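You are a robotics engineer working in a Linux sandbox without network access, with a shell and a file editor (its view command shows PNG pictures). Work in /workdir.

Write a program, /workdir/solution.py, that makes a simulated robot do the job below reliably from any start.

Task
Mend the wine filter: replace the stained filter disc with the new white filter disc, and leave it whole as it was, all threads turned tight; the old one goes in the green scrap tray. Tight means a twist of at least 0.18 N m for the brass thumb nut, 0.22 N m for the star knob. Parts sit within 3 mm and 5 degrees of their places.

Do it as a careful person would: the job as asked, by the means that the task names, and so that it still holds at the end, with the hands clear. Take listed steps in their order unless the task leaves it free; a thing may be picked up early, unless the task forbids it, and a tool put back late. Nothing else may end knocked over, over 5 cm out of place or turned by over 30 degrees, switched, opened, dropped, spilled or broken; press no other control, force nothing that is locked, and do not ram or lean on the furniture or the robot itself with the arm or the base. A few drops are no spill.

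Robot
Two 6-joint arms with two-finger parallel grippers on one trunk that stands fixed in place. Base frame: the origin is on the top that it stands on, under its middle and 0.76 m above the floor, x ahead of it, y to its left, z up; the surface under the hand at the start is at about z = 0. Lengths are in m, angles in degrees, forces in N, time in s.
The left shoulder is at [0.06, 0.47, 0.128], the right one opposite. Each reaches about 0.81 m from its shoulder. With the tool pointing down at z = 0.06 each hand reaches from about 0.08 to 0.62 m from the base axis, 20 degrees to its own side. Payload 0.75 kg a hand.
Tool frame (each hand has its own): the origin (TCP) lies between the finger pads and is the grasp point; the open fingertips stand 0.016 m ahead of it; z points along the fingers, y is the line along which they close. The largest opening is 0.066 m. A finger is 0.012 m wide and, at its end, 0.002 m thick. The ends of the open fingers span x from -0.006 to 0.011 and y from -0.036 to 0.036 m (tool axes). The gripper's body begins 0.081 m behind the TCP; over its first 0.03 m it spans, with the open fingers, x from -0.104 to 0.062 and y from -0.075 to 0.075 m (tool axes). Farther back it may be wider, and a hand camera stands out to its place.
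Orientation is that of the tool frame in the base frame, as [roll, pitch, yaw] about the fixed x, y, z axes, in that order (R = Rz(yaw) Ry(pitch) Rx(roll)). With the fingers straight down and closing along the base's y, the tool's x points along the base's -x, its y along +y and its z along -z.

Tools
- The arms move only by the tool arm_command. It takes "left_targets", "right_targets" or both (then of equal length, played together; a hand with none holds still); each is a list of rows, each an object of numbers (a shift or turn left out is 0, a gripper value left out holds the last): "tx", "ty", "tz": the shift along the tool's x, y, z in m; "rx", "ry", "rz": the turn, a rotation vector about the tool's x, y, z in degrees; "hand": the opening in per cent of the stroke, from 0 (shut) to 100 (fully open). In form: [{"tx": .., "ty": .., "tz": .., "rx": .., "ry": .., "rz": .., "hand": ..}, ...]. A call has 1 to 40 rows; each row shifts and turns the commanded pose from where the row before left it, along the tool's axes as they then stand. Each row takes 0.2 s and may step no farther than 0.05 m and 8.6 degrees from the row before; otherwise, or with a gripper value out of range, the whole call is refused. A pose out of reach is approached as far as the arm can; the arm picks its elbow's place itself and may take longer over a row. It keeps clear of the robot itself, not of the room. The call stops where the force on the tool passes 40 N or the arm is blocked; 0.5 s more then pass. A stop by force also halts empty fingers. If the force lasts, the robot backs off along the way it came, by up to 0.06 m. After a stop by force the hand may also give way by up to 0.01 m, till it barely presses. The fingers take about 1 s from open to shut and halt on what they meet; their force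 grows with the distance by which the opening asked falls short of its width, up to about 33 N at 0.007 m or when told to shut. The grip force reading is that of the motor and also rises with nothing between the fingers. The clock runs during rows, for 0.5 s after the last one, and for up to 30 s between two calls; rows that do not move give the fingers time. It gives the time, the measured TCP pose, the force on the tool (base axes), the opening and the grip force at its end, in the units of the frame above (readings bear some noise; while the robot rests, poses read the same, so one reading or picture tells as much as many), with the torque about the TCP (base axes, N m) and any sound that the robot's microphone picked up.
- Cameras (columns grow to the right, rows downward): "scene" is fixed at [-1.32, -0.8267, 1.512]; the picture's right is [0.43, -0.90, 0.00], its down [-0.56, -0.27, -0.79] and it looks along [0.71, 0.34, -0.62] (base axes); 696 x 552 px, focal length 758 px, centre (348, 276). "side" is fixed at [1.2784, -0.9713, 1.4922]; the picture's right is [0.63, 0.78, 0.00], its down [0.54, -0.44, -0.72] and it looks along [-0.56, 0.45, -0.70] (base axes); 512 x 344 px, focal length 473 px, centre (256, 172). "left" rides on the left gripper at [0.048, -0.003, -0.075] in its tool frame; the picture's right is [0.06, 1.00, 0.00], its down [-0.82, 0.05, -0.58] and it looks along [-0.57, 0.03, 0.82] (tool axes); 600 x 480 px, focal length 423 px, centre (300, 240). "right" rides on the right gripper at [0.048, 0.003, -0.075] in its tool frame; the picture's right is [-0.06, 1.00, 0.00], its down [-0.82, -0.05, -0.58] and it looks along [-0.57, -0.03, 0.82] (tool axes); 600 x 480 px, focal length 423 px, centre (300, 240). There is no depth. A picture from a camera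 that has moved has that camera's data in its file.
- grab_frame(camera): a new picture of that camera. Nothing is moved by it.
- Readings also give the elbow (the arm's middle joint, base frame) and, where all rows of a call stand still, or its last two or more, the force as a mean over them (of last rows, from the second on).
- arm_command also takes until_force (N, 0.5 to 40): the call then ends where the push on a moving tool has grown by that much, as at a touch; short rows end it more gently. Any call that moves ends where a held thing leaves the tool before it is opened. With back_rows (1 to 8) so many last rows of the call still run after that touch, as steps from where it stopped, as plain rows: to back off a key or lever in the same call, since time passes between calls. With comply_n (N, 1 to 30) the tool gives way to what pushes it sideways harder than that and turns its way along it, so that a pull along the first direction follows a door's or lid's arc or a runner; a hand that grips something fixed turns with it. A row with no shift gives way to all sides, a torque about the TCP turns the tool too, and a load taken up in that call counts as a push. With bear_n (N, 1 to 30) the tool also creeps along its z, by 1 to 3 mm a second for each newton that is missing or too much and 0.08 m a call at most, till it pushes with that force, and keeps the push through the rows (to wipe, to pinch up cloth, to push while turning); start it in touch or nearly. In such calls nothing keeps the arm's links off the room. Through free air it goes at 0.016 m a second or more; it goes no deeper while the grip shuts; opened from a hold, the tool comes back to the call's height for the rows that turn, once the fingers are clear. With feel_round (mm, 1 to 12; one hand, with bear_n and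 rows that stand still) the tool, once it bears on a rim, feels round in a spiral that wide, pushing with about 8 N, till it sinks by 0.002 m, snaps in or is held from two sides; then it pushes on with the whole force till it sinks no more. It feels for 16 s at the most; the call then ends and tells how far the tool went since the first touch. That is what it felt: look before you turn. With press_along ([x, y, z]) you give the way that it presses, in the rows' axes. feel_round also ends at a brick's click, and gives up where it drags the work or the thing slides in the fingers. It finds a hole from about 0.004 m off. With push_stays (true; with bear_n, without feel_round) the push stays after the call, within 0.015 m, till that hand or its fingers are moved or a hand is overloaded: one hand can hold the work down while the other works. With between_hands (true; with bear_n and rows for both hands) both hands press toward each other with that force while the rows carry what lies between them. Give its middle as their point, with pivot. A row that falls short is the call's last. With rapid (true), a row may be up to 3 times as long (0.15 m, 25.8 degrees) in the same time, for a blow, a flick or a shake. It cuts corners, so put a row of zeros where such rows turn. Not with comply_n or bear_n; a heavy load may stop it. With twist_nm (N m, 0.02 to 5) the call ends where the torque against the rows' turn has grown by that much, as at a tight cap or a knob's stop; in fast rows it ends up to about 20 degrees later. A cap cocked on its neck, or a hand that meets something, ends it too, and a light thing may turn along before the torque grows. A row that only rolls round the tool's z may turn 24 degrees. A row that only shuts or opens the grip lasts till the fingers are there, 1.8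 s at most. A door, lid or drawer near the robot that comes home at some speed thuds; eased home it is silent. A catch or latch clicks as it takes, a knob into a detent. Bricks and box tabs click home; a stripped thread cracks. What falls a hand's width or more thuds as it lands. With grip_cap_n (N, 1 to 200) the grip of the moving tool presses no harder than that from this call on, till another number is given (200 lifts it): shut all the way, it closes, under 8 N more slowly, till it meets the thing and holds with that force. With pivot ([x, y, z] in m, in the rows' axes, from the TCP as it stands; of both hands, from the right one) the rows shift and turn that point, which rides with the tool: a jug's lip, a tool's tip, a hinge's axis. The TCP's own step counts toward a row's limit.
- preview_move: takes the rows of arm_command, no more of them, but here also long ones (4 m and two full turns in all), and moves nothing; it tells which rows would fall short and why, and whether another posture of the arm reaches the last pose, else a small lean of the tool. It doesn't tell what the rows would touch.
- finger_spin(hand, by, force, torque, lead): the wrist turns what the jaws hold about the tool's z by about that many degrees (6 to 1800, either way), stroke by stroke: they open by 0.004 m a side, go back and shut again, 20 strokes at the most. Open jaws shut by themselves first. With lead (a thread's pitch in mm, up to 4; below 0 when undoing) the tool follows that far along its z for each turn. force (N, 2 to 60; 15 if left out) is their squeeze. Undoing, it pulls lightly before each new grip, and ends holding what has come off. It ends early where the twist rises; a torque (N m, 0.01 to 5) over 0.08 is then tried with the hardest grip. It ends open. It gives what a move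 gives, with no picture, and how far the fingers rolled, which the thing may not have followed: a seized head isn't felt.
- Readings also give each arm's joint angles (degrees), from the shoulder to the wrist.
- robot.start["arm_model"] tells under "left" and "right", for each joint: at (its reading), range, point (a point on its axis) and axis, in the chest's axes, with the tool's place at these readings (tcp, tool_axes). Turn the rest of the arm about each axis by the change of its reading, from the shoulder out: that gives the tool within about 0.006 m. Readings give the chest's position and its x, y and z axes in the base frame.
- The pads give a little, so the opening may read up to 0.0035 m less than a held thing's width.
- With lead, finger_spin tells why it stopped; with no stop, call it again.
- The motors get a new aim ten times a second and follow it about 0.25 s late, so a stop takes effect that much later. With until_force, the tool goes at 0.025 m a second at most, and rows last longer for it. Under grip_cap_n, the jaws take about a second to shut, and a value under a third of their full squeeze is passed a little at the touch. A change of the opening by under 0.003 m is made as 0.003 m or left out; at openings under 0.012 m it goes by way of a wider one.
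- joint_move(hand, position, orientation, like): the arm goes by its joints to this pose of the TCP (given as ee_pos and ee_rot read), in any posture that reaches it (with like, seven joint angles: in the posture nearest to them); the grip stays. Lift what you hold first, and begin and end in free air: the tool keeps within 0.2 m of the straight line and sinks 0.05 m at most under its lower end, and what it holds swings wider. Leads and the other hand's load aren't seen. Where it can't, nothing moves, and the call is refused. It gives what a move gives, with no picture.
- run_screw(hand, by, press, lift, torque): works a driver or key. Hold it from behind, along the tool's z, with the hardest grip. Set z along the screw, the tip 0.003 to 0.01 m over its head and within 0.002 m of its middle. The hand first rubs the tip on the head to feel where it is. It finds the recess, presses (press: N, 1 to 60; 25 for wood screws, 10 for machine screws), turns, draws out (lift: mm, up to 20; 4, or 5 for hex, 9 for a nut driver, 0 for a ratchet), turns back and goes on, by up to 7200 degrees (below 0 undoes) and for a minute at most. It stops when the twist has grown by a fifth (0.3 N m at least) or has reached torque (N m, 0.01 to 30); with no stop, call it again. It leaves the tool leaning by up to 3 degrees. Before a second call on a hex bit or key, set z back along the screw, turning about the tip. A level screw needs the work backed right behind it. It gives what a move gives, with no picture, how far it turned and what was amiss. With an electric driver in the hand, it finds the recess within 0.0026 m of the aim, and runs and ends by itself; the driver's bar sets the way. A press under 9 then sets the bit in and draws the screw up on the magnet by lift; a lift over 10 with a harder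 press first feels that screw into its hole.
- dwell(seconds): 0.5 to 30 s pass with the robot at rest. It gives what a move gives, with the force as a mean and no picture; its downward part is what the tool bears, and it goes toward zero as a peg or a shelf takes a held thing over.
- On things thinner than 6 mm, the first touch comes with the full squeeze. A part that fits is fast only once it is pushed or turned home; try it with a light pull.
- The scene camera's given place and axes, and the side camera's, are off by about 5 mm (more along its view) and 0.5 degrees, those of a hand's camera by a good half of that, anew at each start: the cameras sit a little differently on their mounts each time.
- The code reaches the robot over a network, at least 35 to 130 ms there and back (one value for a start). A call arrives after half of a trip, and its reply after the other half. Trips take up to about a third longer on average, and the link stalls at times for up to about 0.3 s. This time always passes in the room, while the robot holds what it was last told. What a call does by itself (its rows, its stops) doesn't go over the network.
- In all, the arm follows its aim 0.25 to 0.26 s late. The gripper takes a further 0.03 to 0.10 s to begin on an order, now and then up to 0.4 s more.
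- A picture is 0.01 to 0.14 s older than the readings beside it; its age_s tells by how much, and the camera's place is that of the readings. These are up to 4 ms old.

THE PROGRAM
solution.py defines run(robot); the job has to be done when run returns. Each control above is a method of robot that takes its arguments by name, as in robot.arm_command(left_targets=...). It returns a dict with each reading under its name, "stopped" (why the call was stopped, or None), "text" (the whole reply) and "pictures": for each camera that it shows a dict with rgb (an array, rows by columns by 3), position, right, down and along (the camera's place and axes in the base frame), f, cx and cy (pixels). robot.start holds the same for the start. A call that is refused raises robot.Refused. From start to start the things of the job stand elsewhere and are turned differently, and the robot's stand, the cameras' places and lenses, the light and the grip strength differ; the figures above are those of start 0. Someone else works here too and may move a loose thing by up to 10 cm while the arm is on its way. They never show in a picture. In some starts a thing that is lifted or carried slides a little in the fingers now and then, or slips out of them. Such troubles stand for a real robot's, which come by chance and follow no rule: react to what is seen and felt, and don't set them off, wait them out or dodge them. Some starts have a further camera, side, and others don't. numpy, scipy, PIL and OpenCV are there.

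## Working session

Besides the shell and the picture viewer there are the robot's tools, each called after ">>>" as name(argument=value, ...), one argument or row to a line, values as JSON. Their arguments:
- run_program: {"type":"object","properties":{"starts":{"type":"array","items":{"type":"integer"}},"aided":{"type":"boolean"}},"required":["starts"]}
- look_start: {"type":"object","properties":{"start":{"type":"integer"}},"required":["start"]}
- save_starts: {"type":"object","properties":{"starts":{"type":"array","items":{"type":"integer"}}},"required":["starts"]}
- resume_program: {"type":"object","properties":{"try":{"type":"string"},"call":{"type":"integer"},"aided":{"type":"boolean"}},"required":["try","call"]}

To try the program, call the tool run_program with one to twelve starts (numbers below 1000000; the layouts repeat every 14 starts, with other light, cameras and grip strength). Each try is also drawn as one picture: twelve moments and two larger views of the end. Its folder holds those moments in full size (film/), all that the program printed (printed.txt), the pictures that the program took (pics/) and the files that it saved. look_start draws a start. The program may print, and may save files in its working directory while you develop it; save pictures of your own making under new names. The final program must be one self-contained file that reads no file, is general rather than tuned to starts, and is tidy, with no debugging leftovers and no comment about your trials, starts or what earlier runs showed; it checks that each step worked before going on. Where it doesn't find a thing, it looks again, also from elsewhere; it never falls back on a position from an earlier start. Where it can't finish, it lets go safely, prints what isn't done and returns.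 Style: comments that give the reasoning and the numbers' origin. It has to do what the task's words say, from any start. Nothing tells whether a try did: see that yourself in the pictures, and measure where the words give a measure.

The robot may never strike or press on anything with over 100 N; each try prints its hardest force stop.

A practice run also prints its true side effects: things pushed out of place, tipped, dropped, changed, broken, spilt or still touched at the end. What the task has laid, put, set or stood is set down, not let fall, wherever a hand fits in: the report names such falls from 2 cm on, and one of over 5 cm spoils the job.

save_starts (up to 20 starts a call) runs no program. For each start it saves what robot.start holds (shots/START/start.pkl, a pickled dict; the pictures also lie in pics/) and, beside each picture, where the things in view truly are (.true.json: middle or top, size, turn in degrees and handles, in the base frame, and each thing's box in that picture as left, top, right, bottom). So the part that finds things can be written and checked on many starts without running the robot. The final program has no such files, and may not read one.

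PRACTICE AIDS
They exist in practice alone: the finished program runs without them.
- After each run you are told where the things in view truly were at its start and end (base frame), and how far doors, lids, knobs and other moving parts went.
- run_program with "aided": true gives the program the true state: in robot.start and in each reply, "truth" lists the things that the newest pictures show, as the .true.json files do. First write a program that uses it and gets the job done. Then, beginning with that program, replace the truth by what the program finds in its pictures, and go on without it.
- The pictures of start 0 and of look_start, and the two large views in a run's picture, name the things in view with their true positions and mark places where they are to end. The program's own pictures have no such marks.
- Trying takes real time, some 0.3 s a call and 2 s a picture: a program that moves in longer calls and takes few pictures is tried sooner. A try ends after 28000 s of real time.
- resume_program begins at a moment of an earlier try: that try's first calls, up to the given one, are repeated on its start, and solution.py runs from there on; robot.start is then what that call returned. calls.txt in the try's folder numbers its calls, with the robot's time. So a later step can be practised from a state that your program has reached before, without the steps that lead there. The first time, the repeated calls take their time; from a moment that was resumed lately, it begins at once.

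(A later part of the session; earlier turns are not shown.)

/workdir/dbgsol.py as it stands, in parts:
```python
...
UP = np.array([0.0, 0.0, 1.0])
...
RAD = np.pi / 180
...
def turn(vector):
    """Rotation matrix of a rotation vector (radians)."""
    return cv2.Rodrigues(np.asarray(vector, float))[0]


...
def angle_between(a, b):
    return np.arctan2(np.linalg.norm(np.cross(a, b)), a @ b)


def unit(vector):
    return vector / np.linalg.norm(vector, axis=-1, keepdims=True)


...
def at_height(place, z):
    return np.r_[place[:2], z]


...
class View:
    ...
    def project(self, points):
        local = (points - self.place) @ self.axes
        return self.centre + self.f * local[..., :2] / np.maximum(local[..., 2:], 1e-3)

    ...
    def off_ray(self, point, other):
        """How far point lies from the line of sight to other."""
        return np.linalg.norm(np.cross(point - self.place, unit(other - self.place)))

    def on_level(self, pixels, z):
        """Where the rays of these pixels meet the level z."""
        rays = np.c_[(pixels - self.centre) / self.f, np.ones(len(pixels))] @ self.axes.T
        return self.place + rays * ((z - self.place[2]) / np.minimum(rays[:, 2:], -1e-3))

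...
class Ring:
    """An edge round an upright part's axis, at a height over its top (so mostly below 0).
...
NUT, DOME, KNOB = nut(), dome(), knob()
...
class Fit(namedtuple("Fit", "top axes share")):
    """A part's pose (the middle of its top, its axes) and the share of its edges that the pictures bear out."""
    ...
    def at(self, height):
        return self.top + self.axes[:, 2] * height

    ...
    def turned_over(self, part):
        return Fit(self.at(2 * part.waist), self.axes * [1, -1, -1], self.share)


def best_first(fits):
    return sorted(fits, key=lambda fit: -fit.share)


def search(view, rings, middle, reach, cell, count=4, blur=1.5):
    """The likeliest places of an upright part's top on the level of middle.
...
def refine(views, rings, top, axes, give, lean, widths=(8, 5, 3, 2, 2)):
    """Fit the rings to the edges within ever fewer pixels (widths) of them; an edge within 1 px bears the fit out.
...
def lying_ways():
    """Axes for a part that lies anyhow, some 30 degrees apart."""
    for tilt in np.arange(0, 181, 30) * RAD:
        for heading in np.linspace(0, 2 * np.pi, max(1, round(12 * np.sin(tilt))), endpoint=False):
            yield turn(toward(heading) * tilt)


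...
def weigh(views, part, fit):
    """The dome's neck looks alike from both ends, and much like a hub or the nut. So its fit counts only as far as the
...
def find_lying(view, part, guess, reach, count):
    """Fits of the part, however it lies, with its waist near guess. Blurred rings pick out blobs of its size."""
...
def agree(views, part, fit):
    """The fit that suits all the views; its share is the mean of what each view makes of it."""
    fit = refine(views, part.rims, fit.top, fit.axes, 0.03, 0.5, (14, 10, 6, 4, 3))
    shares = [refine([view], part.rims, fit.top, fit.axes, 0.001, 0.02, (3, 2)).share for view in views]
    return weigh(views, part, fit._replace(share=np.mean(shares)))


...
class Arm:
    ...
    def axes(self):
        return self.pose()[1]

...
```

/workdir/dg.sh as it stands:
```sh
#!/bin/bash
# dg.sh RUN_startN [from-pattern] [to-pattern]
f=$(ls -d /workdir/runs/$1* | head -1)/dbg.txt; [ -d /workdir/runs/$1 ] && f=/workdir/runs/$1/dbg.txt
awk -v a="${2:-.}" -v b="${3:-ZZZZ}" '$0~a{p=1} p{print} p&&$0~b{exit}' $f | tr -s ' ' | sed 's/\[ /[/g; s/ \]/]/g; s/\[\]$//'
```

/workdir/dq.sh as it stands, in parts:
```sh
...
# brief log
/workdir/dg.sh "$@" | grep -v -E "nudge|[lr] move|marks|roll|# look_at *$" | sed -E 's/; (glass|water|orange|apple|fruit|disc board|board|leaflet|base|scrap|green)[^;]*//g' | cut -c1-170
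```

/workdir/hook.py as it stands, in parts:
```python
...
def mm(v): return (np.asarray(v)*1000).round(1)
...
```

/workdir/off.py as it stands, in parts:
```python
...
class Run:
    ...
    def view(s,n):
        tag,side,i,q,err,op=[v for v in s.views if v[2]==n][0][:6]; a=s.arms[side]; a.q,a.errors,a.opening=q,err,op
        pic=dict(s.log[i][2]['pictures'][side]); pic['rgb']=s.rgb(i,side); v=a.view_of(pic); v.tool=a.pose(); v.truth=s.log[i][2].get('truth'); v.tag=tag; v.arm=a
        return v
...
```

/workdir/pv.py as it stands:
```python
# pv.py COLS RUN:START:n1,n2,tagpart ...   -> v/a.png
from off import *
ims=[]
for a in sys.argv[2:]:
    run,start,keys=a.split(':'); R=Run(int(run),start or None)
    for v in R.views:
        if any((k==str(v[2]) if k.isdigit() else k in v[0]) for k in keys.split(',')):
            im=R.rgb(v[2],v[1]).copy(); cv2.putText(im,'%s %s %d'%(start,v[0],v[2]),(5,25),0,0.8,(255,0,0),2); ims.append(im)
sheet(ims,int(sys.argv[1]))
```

```bash
cd /workdir; ./dg.sh 054_start132 | grep -v -E "nudge|marks|roll" | sed -E 's/; (glass|water|orange|apple|fruit|disc board|board|leaflet|base|scrap|green)[^;]*//g' | cut -c1-170 | head -70
```

```text
2 263 STATE [139.7 43.6 1.7] ['lower disc', 'stained disc', 'thumb nut'] {'star knob': [14.1, 192.9, 1.7], 'dome': [324.6, 76.2, 1.7]}
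5 265 l move [326.3 76.9 200.6] miss [0. 0.7 -0.5] [0.2 0.1 0.]
5 265 SEEK dome
6 269 l move [172.8 383.1 320.] miss [-5.2 3. 3.6] [-0.6 -0.8 -0.3]
7 269 # look_at white (145, 43, 48) t0 y-90.0; white (170, 258, 28) t0 y-90.0; dome (263, 317, 49) t178 y45.0; knob (18, 190, 14) t0 y26.0; stained (145, 43, 76) t0 y-90.
7 269 candidate [257. 316.2 8.7] 178 0.73
9 275 l move [109.7 223.9 200.] miss [0.2 -0.9 1.2] [-0.4 -0.4 -0.4]
10 275 # look_at base (145, 43, 67) t0 y-90.0
12 282 l move [310.6 481.7 200.] miss [0.9 0.8 0.3] [-0.1 -0.4 0.2]
13 282 # look_at 
15 289 l move [263.3 142.4 200.] miss [2.3 0.5 -0.6] [0.4 -0. 0.1]
16 289 # look_at 
16 289 inspect dome [([258.6, 316.5, 50.1], 178, 0.92), ([258.6, 316.5, 50.1], 178, 0.91), ([258.6, 316.5, 50.1], 178, 0.91)]
16 289 STAND UP dome [257.2 316.3 2.1] 178
16 289 grip plan [248.9 377.3 96.3] 48 -45 open 66.0 held [0.73 0.01 0.69] room 58.4 cost 3.83
18 297 l move [248.9 377.3 200.] miss [-2.1 -1.1 1.4] [-0.4 -0.3 0.1]
19 300 l move [248.9 377.3 200.] miss [-0.2 0.1 -1.] [-0.6 0.4 0.2]
20 301 l move [248.9 377.3 141.3] miss [-1.5 -0.3 -0.5] [-0.7 0. 0.]
21 301 # stand_up dome 
21 301 last look [0. 0. 0.] 0.00
30 310 ready [-0.1 0.4 0.4]
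31 311 grip 0.0034 [249.4 378.8 94.9]
35 316 l move [248.3 380.6 245.7] miss [-0.5 1.9 -0.4] [-0.1 -0.1 0.4]
36 318 l move [247.9 382.4 245.7] miss [1.2 1.1 -0.8] [0.3 0. 0.1]
38 323 l move [324.6 76.2 245.7] miss [-0.2 -1.6 -4.5] [0.6 0.4 0.2]
39 325 l move [324.6 76.2 245.7] miss [3.5 -0.4 -13.4] [1.5 0.4 0.1]
39 325 PUT dome [324.6 76.2 1.7]
40 328 l move [289.8 144.3 91.8] miss [1.8 0.5 0.6] [-0. -0.1 0.1]
41 329 l move [289.8 144.3 65.8] miss [2. -1. 6.] [-0.9 -0.6 0.2]
46 334 blocked at [289.2 142.3 60.1]
46 334 down at [-0.6 -2. 8.2]
49 337 l move [302.6 167.2 88.7] miss [-0.6 1.2 -1.7] [0.5 -0.2 -0.1]
50 339 l move [302. 168.4 157.7] miss [-0.4 0.6 -0.3] [0.4 -0. 0.2]
51 340 l move [301.6 169. 200.] miss [-0.4 0.7 0.9] [-0.1 -0.3 0.]
52 342 l move [301.6 169. 200.] miss [-1.2 -2.5 -1.1] [0.3 0.6 -0.2]
52 342 SEEK dome
54 346 l move [250. 127.5 320.] miss [-1.4 -2. -3.5] [0.1 0.2 -0.3]
55 346 # look_at dome (339, 78, 63) t90 y160.0; nut (145, 43, 97) t0 y-90.0
55 346 candidate [315.2 49.7 89.9] 77 0.84
56 351 l move [254.4 149.7 200.] miss [0.4 1. -4.] [0.5 0.3 -0.1]
57 351 # look_at 
59 354 l move [200.4 26.8 200.] miss [0.5 0.8 -0.7] [0.3 -0.1 0.2]
60 354 # look_at 
62 357 l move [262.8 -25.6 200.] miss [2.7 -1.5 -0.4] [0.1 -0.1 0.1]
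63 357 # look_at 
63 357 inspect dome 
63 357 candidate [355.2 52.5 69.] 73 0.82
65 364 l move [279.1 160.1 200.] miss [0.4 -1.7 -3.] [-0.2 0.2 -0.2]
66 364 # look_at 
68 368 l move [228.1 17.8 200.] miss [0.8 1.1 1.7] [-0.1 0. -0.1]
69 368 # look_at 
71 370 l move [291.5 -12.7 200.] miss [-0.3 1.6 0.1] [-0.3 0. -0.1]
72 370 # look_at 
72 370 inspect dome 
74 378 l move [188.1 33. 320.] miss [-0.4 0.2 0.5] [0.3 -0. 0.1]
75 378 # look_at 
77 384 l move [361.7 130.7 320.] miss [1.6 -2.5 -3.] [0.2 0.3 0.]
78 384 # look_at 
78 384 candidate [334.3 103.5 40.8] 100 0.76
80 391 l move [243.5 224.7 200.] miss [0.6 1.5 2.3] [-0.7 -0.6 0.2]
81 391 # look_at 
83 395 l move [189.3 59.6 200.] miss [-3.5 1.7 -1.1] [-0. -0.3 -0.]
84 395 # look_at 
86 398 l move [286.1 -15.2 200.] miss [-1.3 -1. -2.2] [0.3 0.3 -0.3]
87 398 # look_at 
87 398 inspect dome 
88 404 l move [284.9 -16.2 320.] miss [-34.1 71.7 -4.3] [0.4 0.2 0.1]
90 408 l move [300.7 126. 320.] miss [0.3 -0.9 -0.4] [-0.2 0.1 -0.4]
91 408 # lookouts 
91 408 candidate [320.3 35.4 56.7] 90 0.73
```

View /workdir/runs/054_start132/film.png

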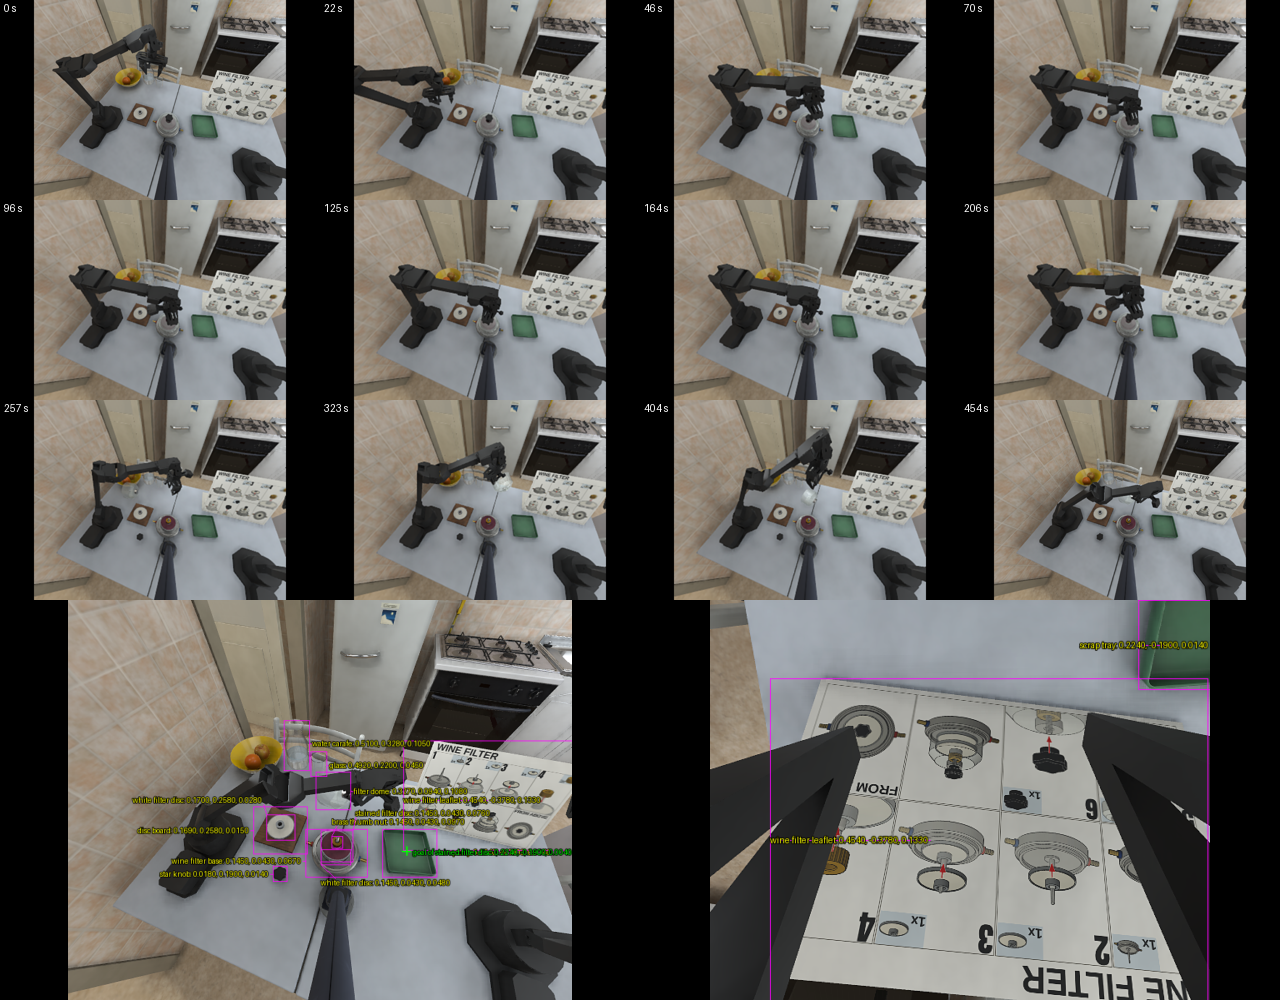

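```bash
cd /workdir && ./dg.sh 054_start132 | sed -E 's/; (glass|water|orange|apple|fruit|disc board|board|leaflet|base|scrap|green)[^;]*//g' | cut -c1-200 | awk '$1>=91' | head -60; python3 pv.py 4 54:132:55,57,60,63,66,69,72,78,81,84,87,91
```

```text
91 408 # lookouts 
91 408 candidate [320.3 35.4 56.7] 90 0.73
92 413 l move [248.2 155.8 200.] miss [2.2 1.6 1.9] [-0.4 -0.2 0.3]
93 413 # look_at 
94 414 roll 86 q6 84.5 lead 0.34 [249.4 157.6 201.1] T -0.08 0.0661
95 417 l move [182.5 8.8 200.] miss [-2.2 0.4 1.1] [-0.1 0.3 -0.1]
96 417 # look_at 
97 418 roll 54 q6 138.6 lead -0.02 [180.7 8.9 200.7] T -0.07 0.0661
98 420 l move [249.1 -31.1 200.] miss [-2.6 -0.4 -0.3] [0.2 -0.3 -0.1]
99 420 # look_at 
99 420 inspect dome [([333.0, 76.5, 66.2], 90, 0.88), ([333.0, 76.5, 66.3], 90, 0.87), ([333.0, 76.5, 66.3], 90, 0.87)]
99 420 STAND UP dome [316.9 31.3 66.4] 90
99 420 grip plan [315.6 27.8 75.5] -51 34 open 66.0 held [-0.83 0.01 -0.56] room 41.5 cost 1.84
100 426 roll -191 q6 -51.5 lead -0.31 [248.4 -31.4 197.2] T 0.1 0.0661
101 428 l move [315.6 27.8 200.] miss [3.4 1.6 -5.4] [0.4 0.4 0.2]
102 430 l move [315.6 27.8 200.] miss [-2.1 20.2 -8.3] [-3.6 -2.1 -2.5]
103 431 l move [315.6 27.8 120.5] miss [-2.2 5.6 1.7] [-0.6 -0.2 -0.2]
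104 431 # stand_up dome 
104 431 last look [1.1 0.5 1.] 0.62
106 433 nudge [316.8 28.2 114.] [-2.5 0.7 0.2] [0.1 0.4 -0.1]
107 434 nudge [316.8 28.2 106.2] [-0.9 -0. -6.9] [0.4 0. -0.2]
108 435 nudge [316.8 28.2 91.3] [-0.7 -0.1 -4.2] [0.3 0.3 -0.4]
109 436 nudge [316.8 28.2 83.] [-0.1 -0.4 -1.8] [0.2 -0.1 0.]
110 437 nudge [316.8 28.2 77.3] [-0.2 -0.3 -0.7] [0. 0.2 -0.5]
110 437 ready [-0.3 -0.1 -0.2]
111 439 grip 0.035 [316.4 27.9 76.3]
112 440 nudge [316.4 27.9 83.3] [-0.6 0.1 1.3] [-0.4 -0.1 0.7]
113 440 nudge [315.8 28. 88.3] [0.2 0.1 2.7] [-0. -0.1 0.2]
113 440 AGAIN a pose is out of the left arm's reach
114 442 nudge [316. 28.1 98.] [-0.9 0.7 -5.8] [0. 0.1 0.4]
115 442 nudge [315.1 28.8 99.2] [-1.5 -0.2 -4.9] [0.2 0.1 0.4]
116 443 nudge [315. 28.6 101.3] [-1.4 0.5 1.9] [0. 0.1 0.3]
116 443 PUT dome [324.6 76.2 1.7]
116 443 AGAIN a pose is out of the left arm's reach
117 444 nudge [313.6 29. 110.2] [-0.1 0.9 1.6] [-0.1 -0. 0.2]
118 446 nudge [313.6 30. 115.2] [-0.5 -0.7 0.4] [-0.2 -0.2 0.7]
118 446 PUT dome [324.6 76.2 1.7]
118 446 AGAIN a pose is out of the left arm's reach
119 447 nudge [313.1 29.3 122.5] [1.1 -0.9 1.3] [-0.7 -0.3 -0.3]
120 449 nudge [314.1 28.4 127.5] [-7.2 16. -17.8] [0.5 1.1 -0.4]
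120 449 blocked at [306.9 44.4 109.8]
120 449 PUT dome [324.6 76.2 1.7]
120 449 AGAIN a pose is out of the left arm's reach
121 450 nudge [306.9 44.4 116.8] [24.1 9.8 1.6] [7.1 0.3 -10.3]
122 452 nudge [307.9 45.4 121.8] [0. 0.3 4.] [0.8 0.7 0.1]
122 452 PUT dome [324.6 76.2 1.7]
122 452 AGAIN a pose is out of the left arm's reach
123 453 nudge [307.9 45.7 132.7] [-0.5 0.2 -4.4] [-0.4 -0.1 0.8]
124 454 nudge [307.4 45.9 135.4] [-1. 0.9 2.5] [-0. 0. 0.1]
124 454 PUT dome [324.6 76.2 1.7]
124 454 AGAIN a pose is out of the left arm's reach
124 454 FAILED the dome couldn't be brought to its place
124 454 # end dome (327, 94, 108) t68 y-178.0
```

View /workdir/v/a.png

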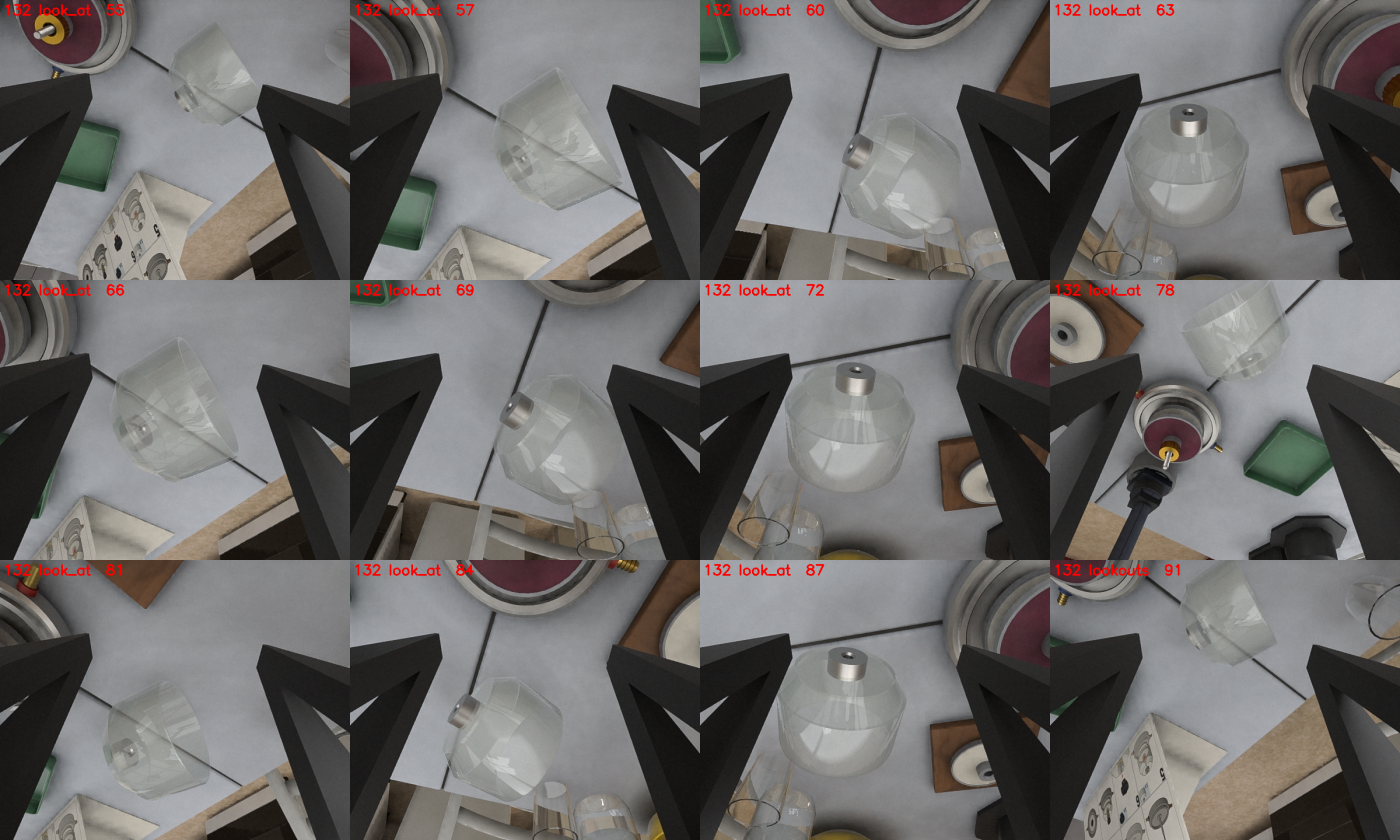

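```bash
cd /workdir && cat > t_inv.py <<'E'
from off import *
import dbgsol as S
R=Run(54,132)
true=Fit(np.array([316.9,31.3,66.4])/1000,None,0); ax=unit(np.array([316.9-333,31.3-76.5,0])); true=true._replace(axes=turn(unit(np.cross(UP,ax))*np.pi/2))
for ns,pt in (((57,60,63),(315.2,49.7,89.9)),((66,69,72),(355.2,52.5,69)),((81,84,87),(334.3,103.5,40.8)),((93,96,99),(320.3,35.4,56.7))):
    vs=[R.view(n) for n in ns]; pt=np.array(pt)/1000
    f=agree(vs,DOME,true)
    print(ns,'from truth',mm(f.top),round(f.tilt/RAD),round(f.share,2),[round(float(refine([v],DOME.rims,f.top,f.axes,0.001,0.02,(3,2)).share),2) for v in vs],[round(float(weigh([v],DOME,f._replace(share=1)).share),2) for v in vs])
    for v in vs:
        fs=find_lying(v,DOME,pt,0.045,2)[:3]
        print('   ',[(mm(g.top-true.top).round().tolist(),round(angle_between(g.axes[:,2],ax)/RAD),round(float(g.share),2),round(float(agree(vs,DOME,g).share),2)) for g in fs], 'ray',mm(v.off_ray(pt,true.top)), 'level',mm(v.on_level(v.project(true.at(DOME.waist))[None],pt[2])[0]-pt))
for n in (55,75,78,91):
    v=R.view(n); print(n,v.project(true.top).round())
    fs=best_first([fit for z in (0.02, 0.11) for fit in find_lying(v, DOME, at_height(true.top,z), 0.25, 6)])[:5]
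    print('   ',[(mm(g.top-true.top).round().tolist(),round(angle_between(g.axes[:,2],ax)/RAD),round(float(g.share),2)) for g in fs])
E
python3 t_inv.py
```

```text
(57, 60, 63) from truth [317.4  31.2  66.6] 90 0.87 [0.82, 0.9, 0.9] [1.0, 1.0, 1.0]
    [([-14.0, 22.0, 0.0], 91, 0.48, 0.33), ([-15.0, 24.0, 2.0], 86, 0.46, 0.34), ([11.0, 0.0, -20.0], 91, 0.39, 0.19)] ray 7.9 level [-5.8  6.1  0. ]
    [([36.0, 75.0, -78.0], 84, 0.56, 0.37), ([66.0, 85.0, -12.0], 151, 0.53, 0.19), ([38.0, 71.0, 24.0], 150, 0.43, 0.25)] ray 23.4 level [-13.9 -13.4   0. ]
    [([12.0, 54.0, 21.0], 141, 0.35, 0.26), ([8.0, 72.0, -2.0], 74, 0.34, 0.21), ([3.0, 3.0, -8.0], 72, 0.33, 0.26)] ray 26.9 level [ -3.1 -23.1   0. ]
(66, 69, 72) from truth [317.4  31.3  66.1] 90 0.78 [0.68, 0.79, 0.87] [1.0, 0.96, 1.0]
    [([3.0, -6.0, -9.0], 1, 0.74, 0.41), ([66.0, 50.0, -31.0], 146, 0.7, 0.29), ([-5.0, 13.0, 15.0], 29, 0.69, 0.43)] ray 43.5 level [-36.5 -11.7   0. ]
    [([61.0, 81.0, 0.0], 149, 0.52, 0.2), ([57.0, 79.0, 4.0], 149, 0.5, 0.33), ([50.0, 76.0, 12.0], 149, 0.46, 0.2)] ray 39.0 level [-37.3 -14.1   0. ]
    [([-0.0, -4.0, 8.0], 2, 0.65, 0.48), ([14.0, 80.0, -59.0], 91, 0.56, 0.31), ([19.0, 74.0, -54.0], 33, 0.51, 0.19)] ray 42.4 level [-36.1 -14.8   0. ]
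(81, 84, 87) from truth [317.5  31.5  65.6] 90 0.87 [0.79, 0.89, 0.92] [1.0, 1.0, 1.0]
    [([-16.0, 77.0, -57.0], 91, 0.79, 0.37), ([-14.0, 74.0, -62.0], 90, 0.77, 0.45), ([-16.0, 72.0, -60.0], 90, 0.73, 0.39)] ray 73.1 level [ -2.  -91.7   0. ]
    [([49.0, 80.0, -85.0], 85, 0.65, 0.42), ([48.0, 99.0, -76.0], 86, 0.51, 0.27), ([102.0, 86.0, -81.0], 153, 0.48, 0.13)] ray 73.9 level [  7.  -65.6   0. ]
    [([49.0, 97.0, -18.0], 137, 0.7, 0.27), ([49.0, 97.0, -19.0], 137, 0.66, 0.28), ([49.0, 98.0, -20.0], 137, 0.64, 0.27)] ray 56.3 level [ -9.5 -52.4  -0. ]
(93, 96, 99) from truth [316.8  31.3  66.4] 90 0.85 [0.83, 0.85, 0.88] [1.0, 0.94, 1.0]
    [([42.0, 15.0, 20.0], 67, 0.57, 0.17), ([32.0, 17.0, 18.0], 88, 0.52, 0.24), ([46.0, 6.0, 11.0], 68, 0.49, 0.23)] ray 9.3 level [ 3.6 -3.7 -0. ]
    [([-12.0, 45.0, -10.0], 93, 0.49, 0.27), ([4.0, 3.0, -4.0], 9, 0.34, 0.87), ([18.0, 12.0, -6.0], 81, 0.32, 0.25)] ray 4.7 level [7.7 5.3 0. ]
    [([0.0, -0.0, 0.0], 1, 0.86, 0.88), ([5.0, 6.0, -12.0], 72, 0.45, 0.27), ([5.0, 6.0, -12.0], 73, 0.43, 0.27)] ray 0.8 level [3.3 8.7 0. ]
55 [311. 175.]
    [([37.0, 14.0, 8.0], 26, 0.83), ([56.0, 6.0, -18.0], 26, 0.82), ([58.0, 83.0, -44.0], 179, 0.77), ([66.0, 80.0, -43.0], 179, 0.77), ([40.0, 89.0, -42.0], 177, 0.76)]
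75 [240. 174.]
    [([2.0, 3.0, -40.0], 12, 0.55), ([4.0, 4.0, -51.0], 11, 0.54), ([3.0, 20.0, -38.0], 89, 0.46), ([3.0, 19.0, -36.0], 90, 0.45), ([-15.0, 53.0, 79.0], 73, 0.34)]
78 [352. 155.]
    [([19.0, 80.0, -29.0], 170, 0.74), ([-8.0, 12.0, 23.0], 24, 0.72), ([18.0, 26.0, -16.0], 25, 0.66), ([32.0, 86.0, 32.0], 170, 0.6), ([2.0, 22.0, -32.0], 25, 0.59)]
91 [246. 135.]
    [([-2.0, 0.0, -2.0], 15, 0.82), ([0.0, -3.0, -10.0], 2, 0.76), ([1.0, -5.0, -11.0], 19, 0.76), ([32.0, 87.0, -38.0], 178, 0.75), ([34.0, 86.0, -53.0], 177, 0.75)]
```

```bash
cd /workdir && cat > t_inv.py <<'E'
from off import *
import dbgsol as S, time
R=Run(54,132)
true=Fit(np.array([316.9,31.3,66.4])/1000,None,0); ax=unit(np.array([316.9-333,31.3-76.5,0])); true=true._replace(axes=turn(unit(np.cross(UP,ax))*np.pi/2))
neck=true.at(DOME.waist)
for ns,pt in (((57,60,63),(315.2,49.7,89.9)),((66,69,72),(355.2,52.5,69)),((93,96,99),(320.3,35.4,56.7)),((55,75,78,91),(320,35,110)),((55,75,78,91),(320,35,20))):
    vs=[R.view(n) for n in ns]; pt=np.array(pt)/1000
    for n,v in zip(ns,vs):
        for name,rings in (('now',DOME.rings),('outer',DOME.rings[:1]),('dark',[Ring(0.015,-0.008,'colour',0,step=0.04)])):
            tops=search(v,rings,pt-UP*DOME.waist,0.045 if len(ns)==3 else 0.25,0.018/8,12)
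            d=[round(v.off_ray(t+UP*DOME.waist,neck)*1000) for t in tops]
            print(n,name,d,end=' | ')
        print()
E
python3 t_inv.py
```

```text
57 now [14, 30, 47, 35] | 57 outer [35, 37, 30, 22, 12] | 57 dark [7, 24, 9, 35, 48] | 
60 now [61, 42, 3, 13, 34, 32] | 60 outer [65, 34, 35, 34, 4] | 60 dark [71, 8, 6, 36, 41] | 
63 now [1, 43, 46, 43, 34] | 63 outer [2, 44, 42, 71] | 63 dark [7, 57, 41] | 
66 now [69, 2, 58, 46, 37, 35, 40] | 66 outer [60, 47, 65, 30, 9, 11, 32, 77] | 66 dark [65, 65, 9, 57, 8, 42, 32, 51] | 
69 now [68, 5, 42, 39] | 69 outer [68, 38, 7, 38, 41, 49, 83, 44] | 69 dark [9, 41, 71] | 
72 now [3, 32, 47, 52] | 72 outer [51, 54, 2, 27] | 72 dark [7, 43, 57] | 
93 now [18, 39, 3, 39, 49] | 93 outer [11, 37, 30, 49, 48, 5, 15, 44] | 93 dark [10, 14, 27, 36] | 
96 now [6, 41, 17, 52, 39, 21, 45] | 96 outer [3, 14, 46, 44, 20, 44, 54, 23, 40] | 96 dark [12, 41, 51, 25] | 
99 now [4, 51, 53, 45] | 99 outer [5, 50, 57] | 99 dark [10, 47, 10, 33] | 
55 now [160, 3, 66, 16, 198, 184, 63, 325, 126, 233, 219, 32] | 55 outer [160, 62, 205, 145, 238, 5, 200, 135, 171, 32, 242, 219] | 55 dark [163, 245, 62, 67, 206, 62, 5] | 
75 now [209, 215, 147, 58] | 75 outer [207, 147, 210, 268, 258, 56] | 75 dark [212, 156, 217] | 
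78 now [210, 59, 176, 12, 163, 246, 141, 11, 120, 29, 103, 203] | 78 outer [176, 208, 51, 138, 208, 1, 248, 144, 23, 144, 151, 113] | 78 dark [185, 210, 53, 173, 207, 149, 220, 128] | 
91 now [3, 65, 200, 288, 24, 145, 340, 205, 61, 237, 203, 184] | 91 outer [60, 3, 209, 35, 153, 211, 203, 183, 182, 72, 282, 242] | 91 dark [215, 249, 60, 212, 61, 199, 6, 26, 134, 62, 221, 188] | 
55 now [91, 211, 85, 221, 43, 2, 168, 19, 209, 257] | 55 outer [211, 91, 84, 5, 162, 81, 209] | 55 dark [92, 218, 83, 170, 8, 202, 71] | 
75 now [278, 16, 78] | 75 outer [274, 199, 7, 36, 86, 54, 234] | 75 dark [278, 9, 86, 247, 130] | 
78 now [280, 76, 217, 232, 12, 34, 161, 16, 9, 197, 18, 31] | 78 outer [272, 232, 219, 71, 37, 177, 195, 161, 43, 19] | 78 dark [280, 226, 173, 74] | 
91 now [87, 8, 84, 223, 257, 39, 231, 28, 200, 272, 197, 214] | 91 outer [5, 78, 84, 273, 57, 243, 172, 239, 212, 81, 36, 129] | 91 dark [88, 81, 7, 175, 32, 276, 194, 206, 64, 78, 208, 252] | 
```

```bash
cd /workdir && cat > t_inv.py <<'E'
from off import *
import dbgsol as S, time
R=Run(54,132)
true=Fit(np.array([316.9,31.3,66.4])/1000,None,0); ax=unit(np.array([316.9-333,31.3-76.5,0])); true=true._replace(axes=turn(unit(np.cross(UP,ax))*np.pi/2))
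neck=true.at(DOME.waist)
def fl(view, part, guess, reach, count, mode):
    size, fits = part.rings[0].radius, []
    for top in search(view, part.rings, guess - UP * part.waist, reach, size / 8, count):
        blob = top + UP * part.waist
        width = int(0.4 * size * view.f / np.linalg.norm(blob - view.place)) + 2
        rough = [refine([view], part.rims, blob - axes[:, 2] * part.waist, axes, 0.02, 0.4, (width, width // 2 + 2, 4)) for axes in lying_ways()]
        if mode: rough=[weigh([view],part,f) for f in rough]
        for fit in best_first(rough)[:4]:
            fits += [refine([view], part.rims, way.top, way.axes @ turn(UP * phase * RAD), 0.02, 0.4, (10, 6, 4, 3, 2))
                     for way in (fit, fit.turned_over(part)) for phase in part.phases[::2]]
    return best_first(weigh([view], part, fit) for fit in fits)
for ns,pt in (((57,60,63),(315.2,49.7,89.9)),((66,69,72),(355.2,52.5,69)),((93,96,99),(320.3,35.4,56.7))):
    vs=[R.view(n) for n in ns]; pt=np.array(pt)/1000
    for mode in (0,1):
        print(ns,mode,[[(round(np.linalg.norm(g.top-true.top)*1000),round(angle_between(g.axes[:,2],ax)/RAD),round(float(g.share),2),round(float(agree(vs,DOME,g).share),2)) for g in fl(v,DOME,pt,0.045,2,mode)[:3]] for v in vs])
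    # blobs crossed between views
    rays=[(v,t+UP*DOME.waist) for v in vs for t in search(v,DOME.rings,pt-UP*DOME.waist,0.045,0.018/8,3)]
    out=[]
    for (a,p),(b,q) in product(rays,rays):
        if id(a)<id(b):
            u,w=unit(p-a.place),unit(q-b.place); s=np.linalg.lstsq(np.c_[u,-w],b.place-a.place,rcond=None)[0]; x,y=a.place+u*s[0],b.place+w*s[1]
            if np.linalg.norm(x-y)<0.008: out.append((x+y)/2)
    print('  crossings',[round(np.linalg.norm(x-neck)*1000) for x in out])
    for x in out:
        f=best_first(agree(vs,DOME,Fit(x-axes[:,2]*DOME.waist,axes,0)) for axes in lying_ways())[0]; print('    ',round(np.linalg.norm(f.top-true.top)*1000),round(f.share,2),end=';')
    print()
E
time python3 t_inv.py
```

```text
(57, 60, 63) 0 [[(27, 91, 0.48, 0.33), (28, 86, 0.46, 0.34), (23, 91, 0.39, 0.19)], [(114, 84, 0.56, 0.37), (108, 151, 0.53, 0.19), (84, 150, 0.43, 0.25)], [(59, 141, 0.35, 0.26), (73, 74, 0.34, 0.21), (9, 72, 0.33, 0.26)]]
(57, 60, 63) 1 [[(27, 91, 0.48, 0.33), (66, 55, 0.43, 0.26), (23, 91, 0.39, 0.19)], [(114, 84, 0.56, 0.37), (108, 151, 0.53, 0.19), (84, 150, 0.43, 0.25)], [(22, 60, 0.5, 0.3), (33, 7, 0.4, 0.21), (11, 73, 0.36, 0.28)]]
  crossings [63, 7, 46, 51]
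     63 0.37;     7 0.49;     53 0.27;     55 0.37;
(66, 69, 72) 0 [[(11, 1, 0.74, 0.41), (88, 146, 0.7, 0.29), (21, 29, 0.69, 0.43)], [(101, 149, 0.52, 0.2), (98, 149, 0.5, 0.33), (92, 149, 0.46, 0.2)], [(9, 2, 0.65, 0.48), (101, 91, 0.56, 0.31), (94, 33, 0.51, 0.19)]]
(66, 69, 72) 1 [[(11, 1, 0.74, 0.41), (88, 146, 0.7, 0.29), (20, 29, 0.65, 0.42)], [(101, 149, 0.52, 0.2), (98, 149, 0.5, 0.33), (108, 30, 0.43, 0.14)], [(101, 91, 0.56, 0.31), (44, 99, 0.5, 0.25), (93, 90, 0.49, 0.24)]]
  crossings [74, 7, 4, 7, 66]
     86 0.3;     3 0.48;     3 0.47;     5 0.41;     75 0.35;
(93, 96, 99) 0 [[(49, 67, 0.57, 0.17), (41, 88, 0.52, 0.24), (47, 68, 0.49, 0.23)], [(48, 93, 0.49, 0.27), (7, 9, 0.34, 0.87), (23, 81, 0.32, 0.25)], [(0, 1, 0.86, 0.88), (14, 72, 0.45, 0.27), (14, 73, 0.43, 0.27)]]
(93, 96, 99) 1 [[(47, 68, 0.49, 0.23), (44, 80, 0.47, 0.23), (52, 73, 0.45, 0.08)], [(17, 21, 0.55, 0.42), (48, 93, 0.49, 0.27), (128, 94, 0.4, 0.31)], [(5, 7, 0.55, 0.88), (15, 72, 0.46, 0.28), (18, 72, 0.44, 0.29)]]
  crossings [46, 18, 6, 4, 6, 77, 66]
     51 0.3;     21 0.35;     7 0.51;     7 0.51;     6 0.49;     77 0.21;     70 0.21;
real	0m28.755s
user	0m28.678s
sys	0m0.135s
```

```bash
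cd /workdir && cat > t_inv.py <<'E'
from off import *
import dbgsol as S, time
R=Run(54,132)
true=Fit(np.array([316.9,31.3,66.4])/1000,None,0); ax=unit(np.array([316.9-333,31.3-76.5,0])); true=true._replace(axes=turn(unit(np.cross(UP,ax))*np.pi/2))
neck=true.at(DOME.waist); rng=np.random.default_rng(0)
def agree2(views,part,fit,widths):
    fit = refine(views, part.rims, fit.top, fit.axes, 0.03, 0.5, widths)
    shares = [refine([view], part.rims, fit.top, fit.axes, 0.001, 0.02, (3, 2)).share for view in views]
    return weigh(views, part, fit._replace(share=np.mean(shares)))
for ns in ((57,60,63),(66,69,72),(93,96,99)):
    vs=[R.view(n) for n in ns]
    for widths in ((14,10,6,4,3),(14,10,8,6,5,4,3,3),(6,6,4,4,3),(24,14,10,6,4,3)):
        ok=[]; bad=[]
        rng=np.random.default_rng(0)
        for k in range(30):
            f=agree2(vs,DOME,Fit(true.top+unit(rng.normal(size=3))*0.005,turn(unit(rng.normal(size=3))*12*RAD)@true.axes,0),widths)
            ok.append(f.share>0.65)
            if not ok[-1]: bad.append((mm((f.top-true.top)@true.axes).round().astype(int).tolist(),round(angle_between(f.axes[:,2],ax)/RAD),round(float(f.share),2)))
        print(ns,widths,sum(ok),bad[:4])
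E
time python3 t_inv.py
```

```text
(57, 60, 63) (14, 10, 6, 4, 3) 22 [([0, 1, -2], 10, 0.46), ([2, 3, 0], 4, 0.63), ([1, 2, -2], 9, 0.49), ([0, 2, -2], 9, 0.48)]
(57, 60, 63) (14, 10, 8, 6, 5, 4, 3, 3) 24 [([-1, 2, -2], 10, 0.46), ([0, 2, -2], 9, 0.51), ([0, 2, -2], 9, 0.52), ([0, -2, -6], 24, 0.48)]
(57, 60, 63) (6, 6, 4, 4, 3) 13 [([0, -1, -3], 9, 0.42), ([-4, 1, 0], 8, 0.41), ([0, -1, -6], 16, 0.42), ([-6, 1, 2], 6, 0.33)]
(57, 60, 63) (24, 14, 10, 6, 4, 3) 26 [([-1, 2, -2], 10, 0.46), ([0, 2, -2], 9, 0.51), ([-1, 0, -5], 21, 0.43), ([-1, 0, -5], 21, 0.44)]
(66, 69, 72) (14, 10, 6, 4, 3) 13 [([3, 6, 0], 12, 0.33), ([0, -2, -4], 15, 0.4), ([0, -2, -6], 15, 0.42), ([1, -2, 3], 12, 0.39)]
(66, 69, 72) (14, 10, 8, 6, 5, 4, 3, 3) 13 [([3, 6, 0], 13, 0.34), ([0, -2, -4], 15, 0.4), ([0, -2, -6], 16, 0.44), ([2, -3, 4], 15, 0.45)]
(66, 69, 72) (6, 6, 4, 4, 3) 7 [([2, 5, 0], 10, 0.36), ([0, -2, -4], 12, 0.39), ([-1, 0, 3], 10, 0.41), ([0, -2, -6], 16, 0.42)]
(66, 69, 72) (24, 14, 10, 6, 4, 3) 11 [([3, 7, 0], 13, 0.32), ([0, -1, -4], 17, 0.41), ([2, 3, -1], 6, 0.46), ([0, 0, -3], 13, 0.41)]
(93, 96, 99) (14, 10, 6, 4, 3) 23 [([0, 1, -2], 9, 0.48), ([0, -2, -4], 10, 0.49), ([0, 2, -1], 8, 0.52), ([0, 2, -2], 8, 0.5)]
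(93, 96, 99) (14, 10, 8, 6, 5, 4, 3, 3) 26 [([0, 2, -1], 9, 0.49), ([0, -1, -6], 25, 0.48), ([2, 4, -2], 27, 0.31), ([0, -1, -6], 25, 0.51)]
(93, 96, 99) (6, 6, 4, 4, 3) 14 [([0, 1, -2], 10, 0.46), ([-3, 0, 0], 7, 0.44), ([0, -2, -6], 16, 0.36), ([-6, -1, 1], 6, 0.35)]
(93, 96, 99) (24, 14, 10, 6, 4, 3) 22 [([0, 1, -2], 9, 0.48), ([0, 2, -1], 6, 0.54), ([0, 2, -1], 8, 0.49), ([0, -2, -6], 25, 0.48)]
real	0m11.800s
user	0m11.750s
sys	0m0.203s
```

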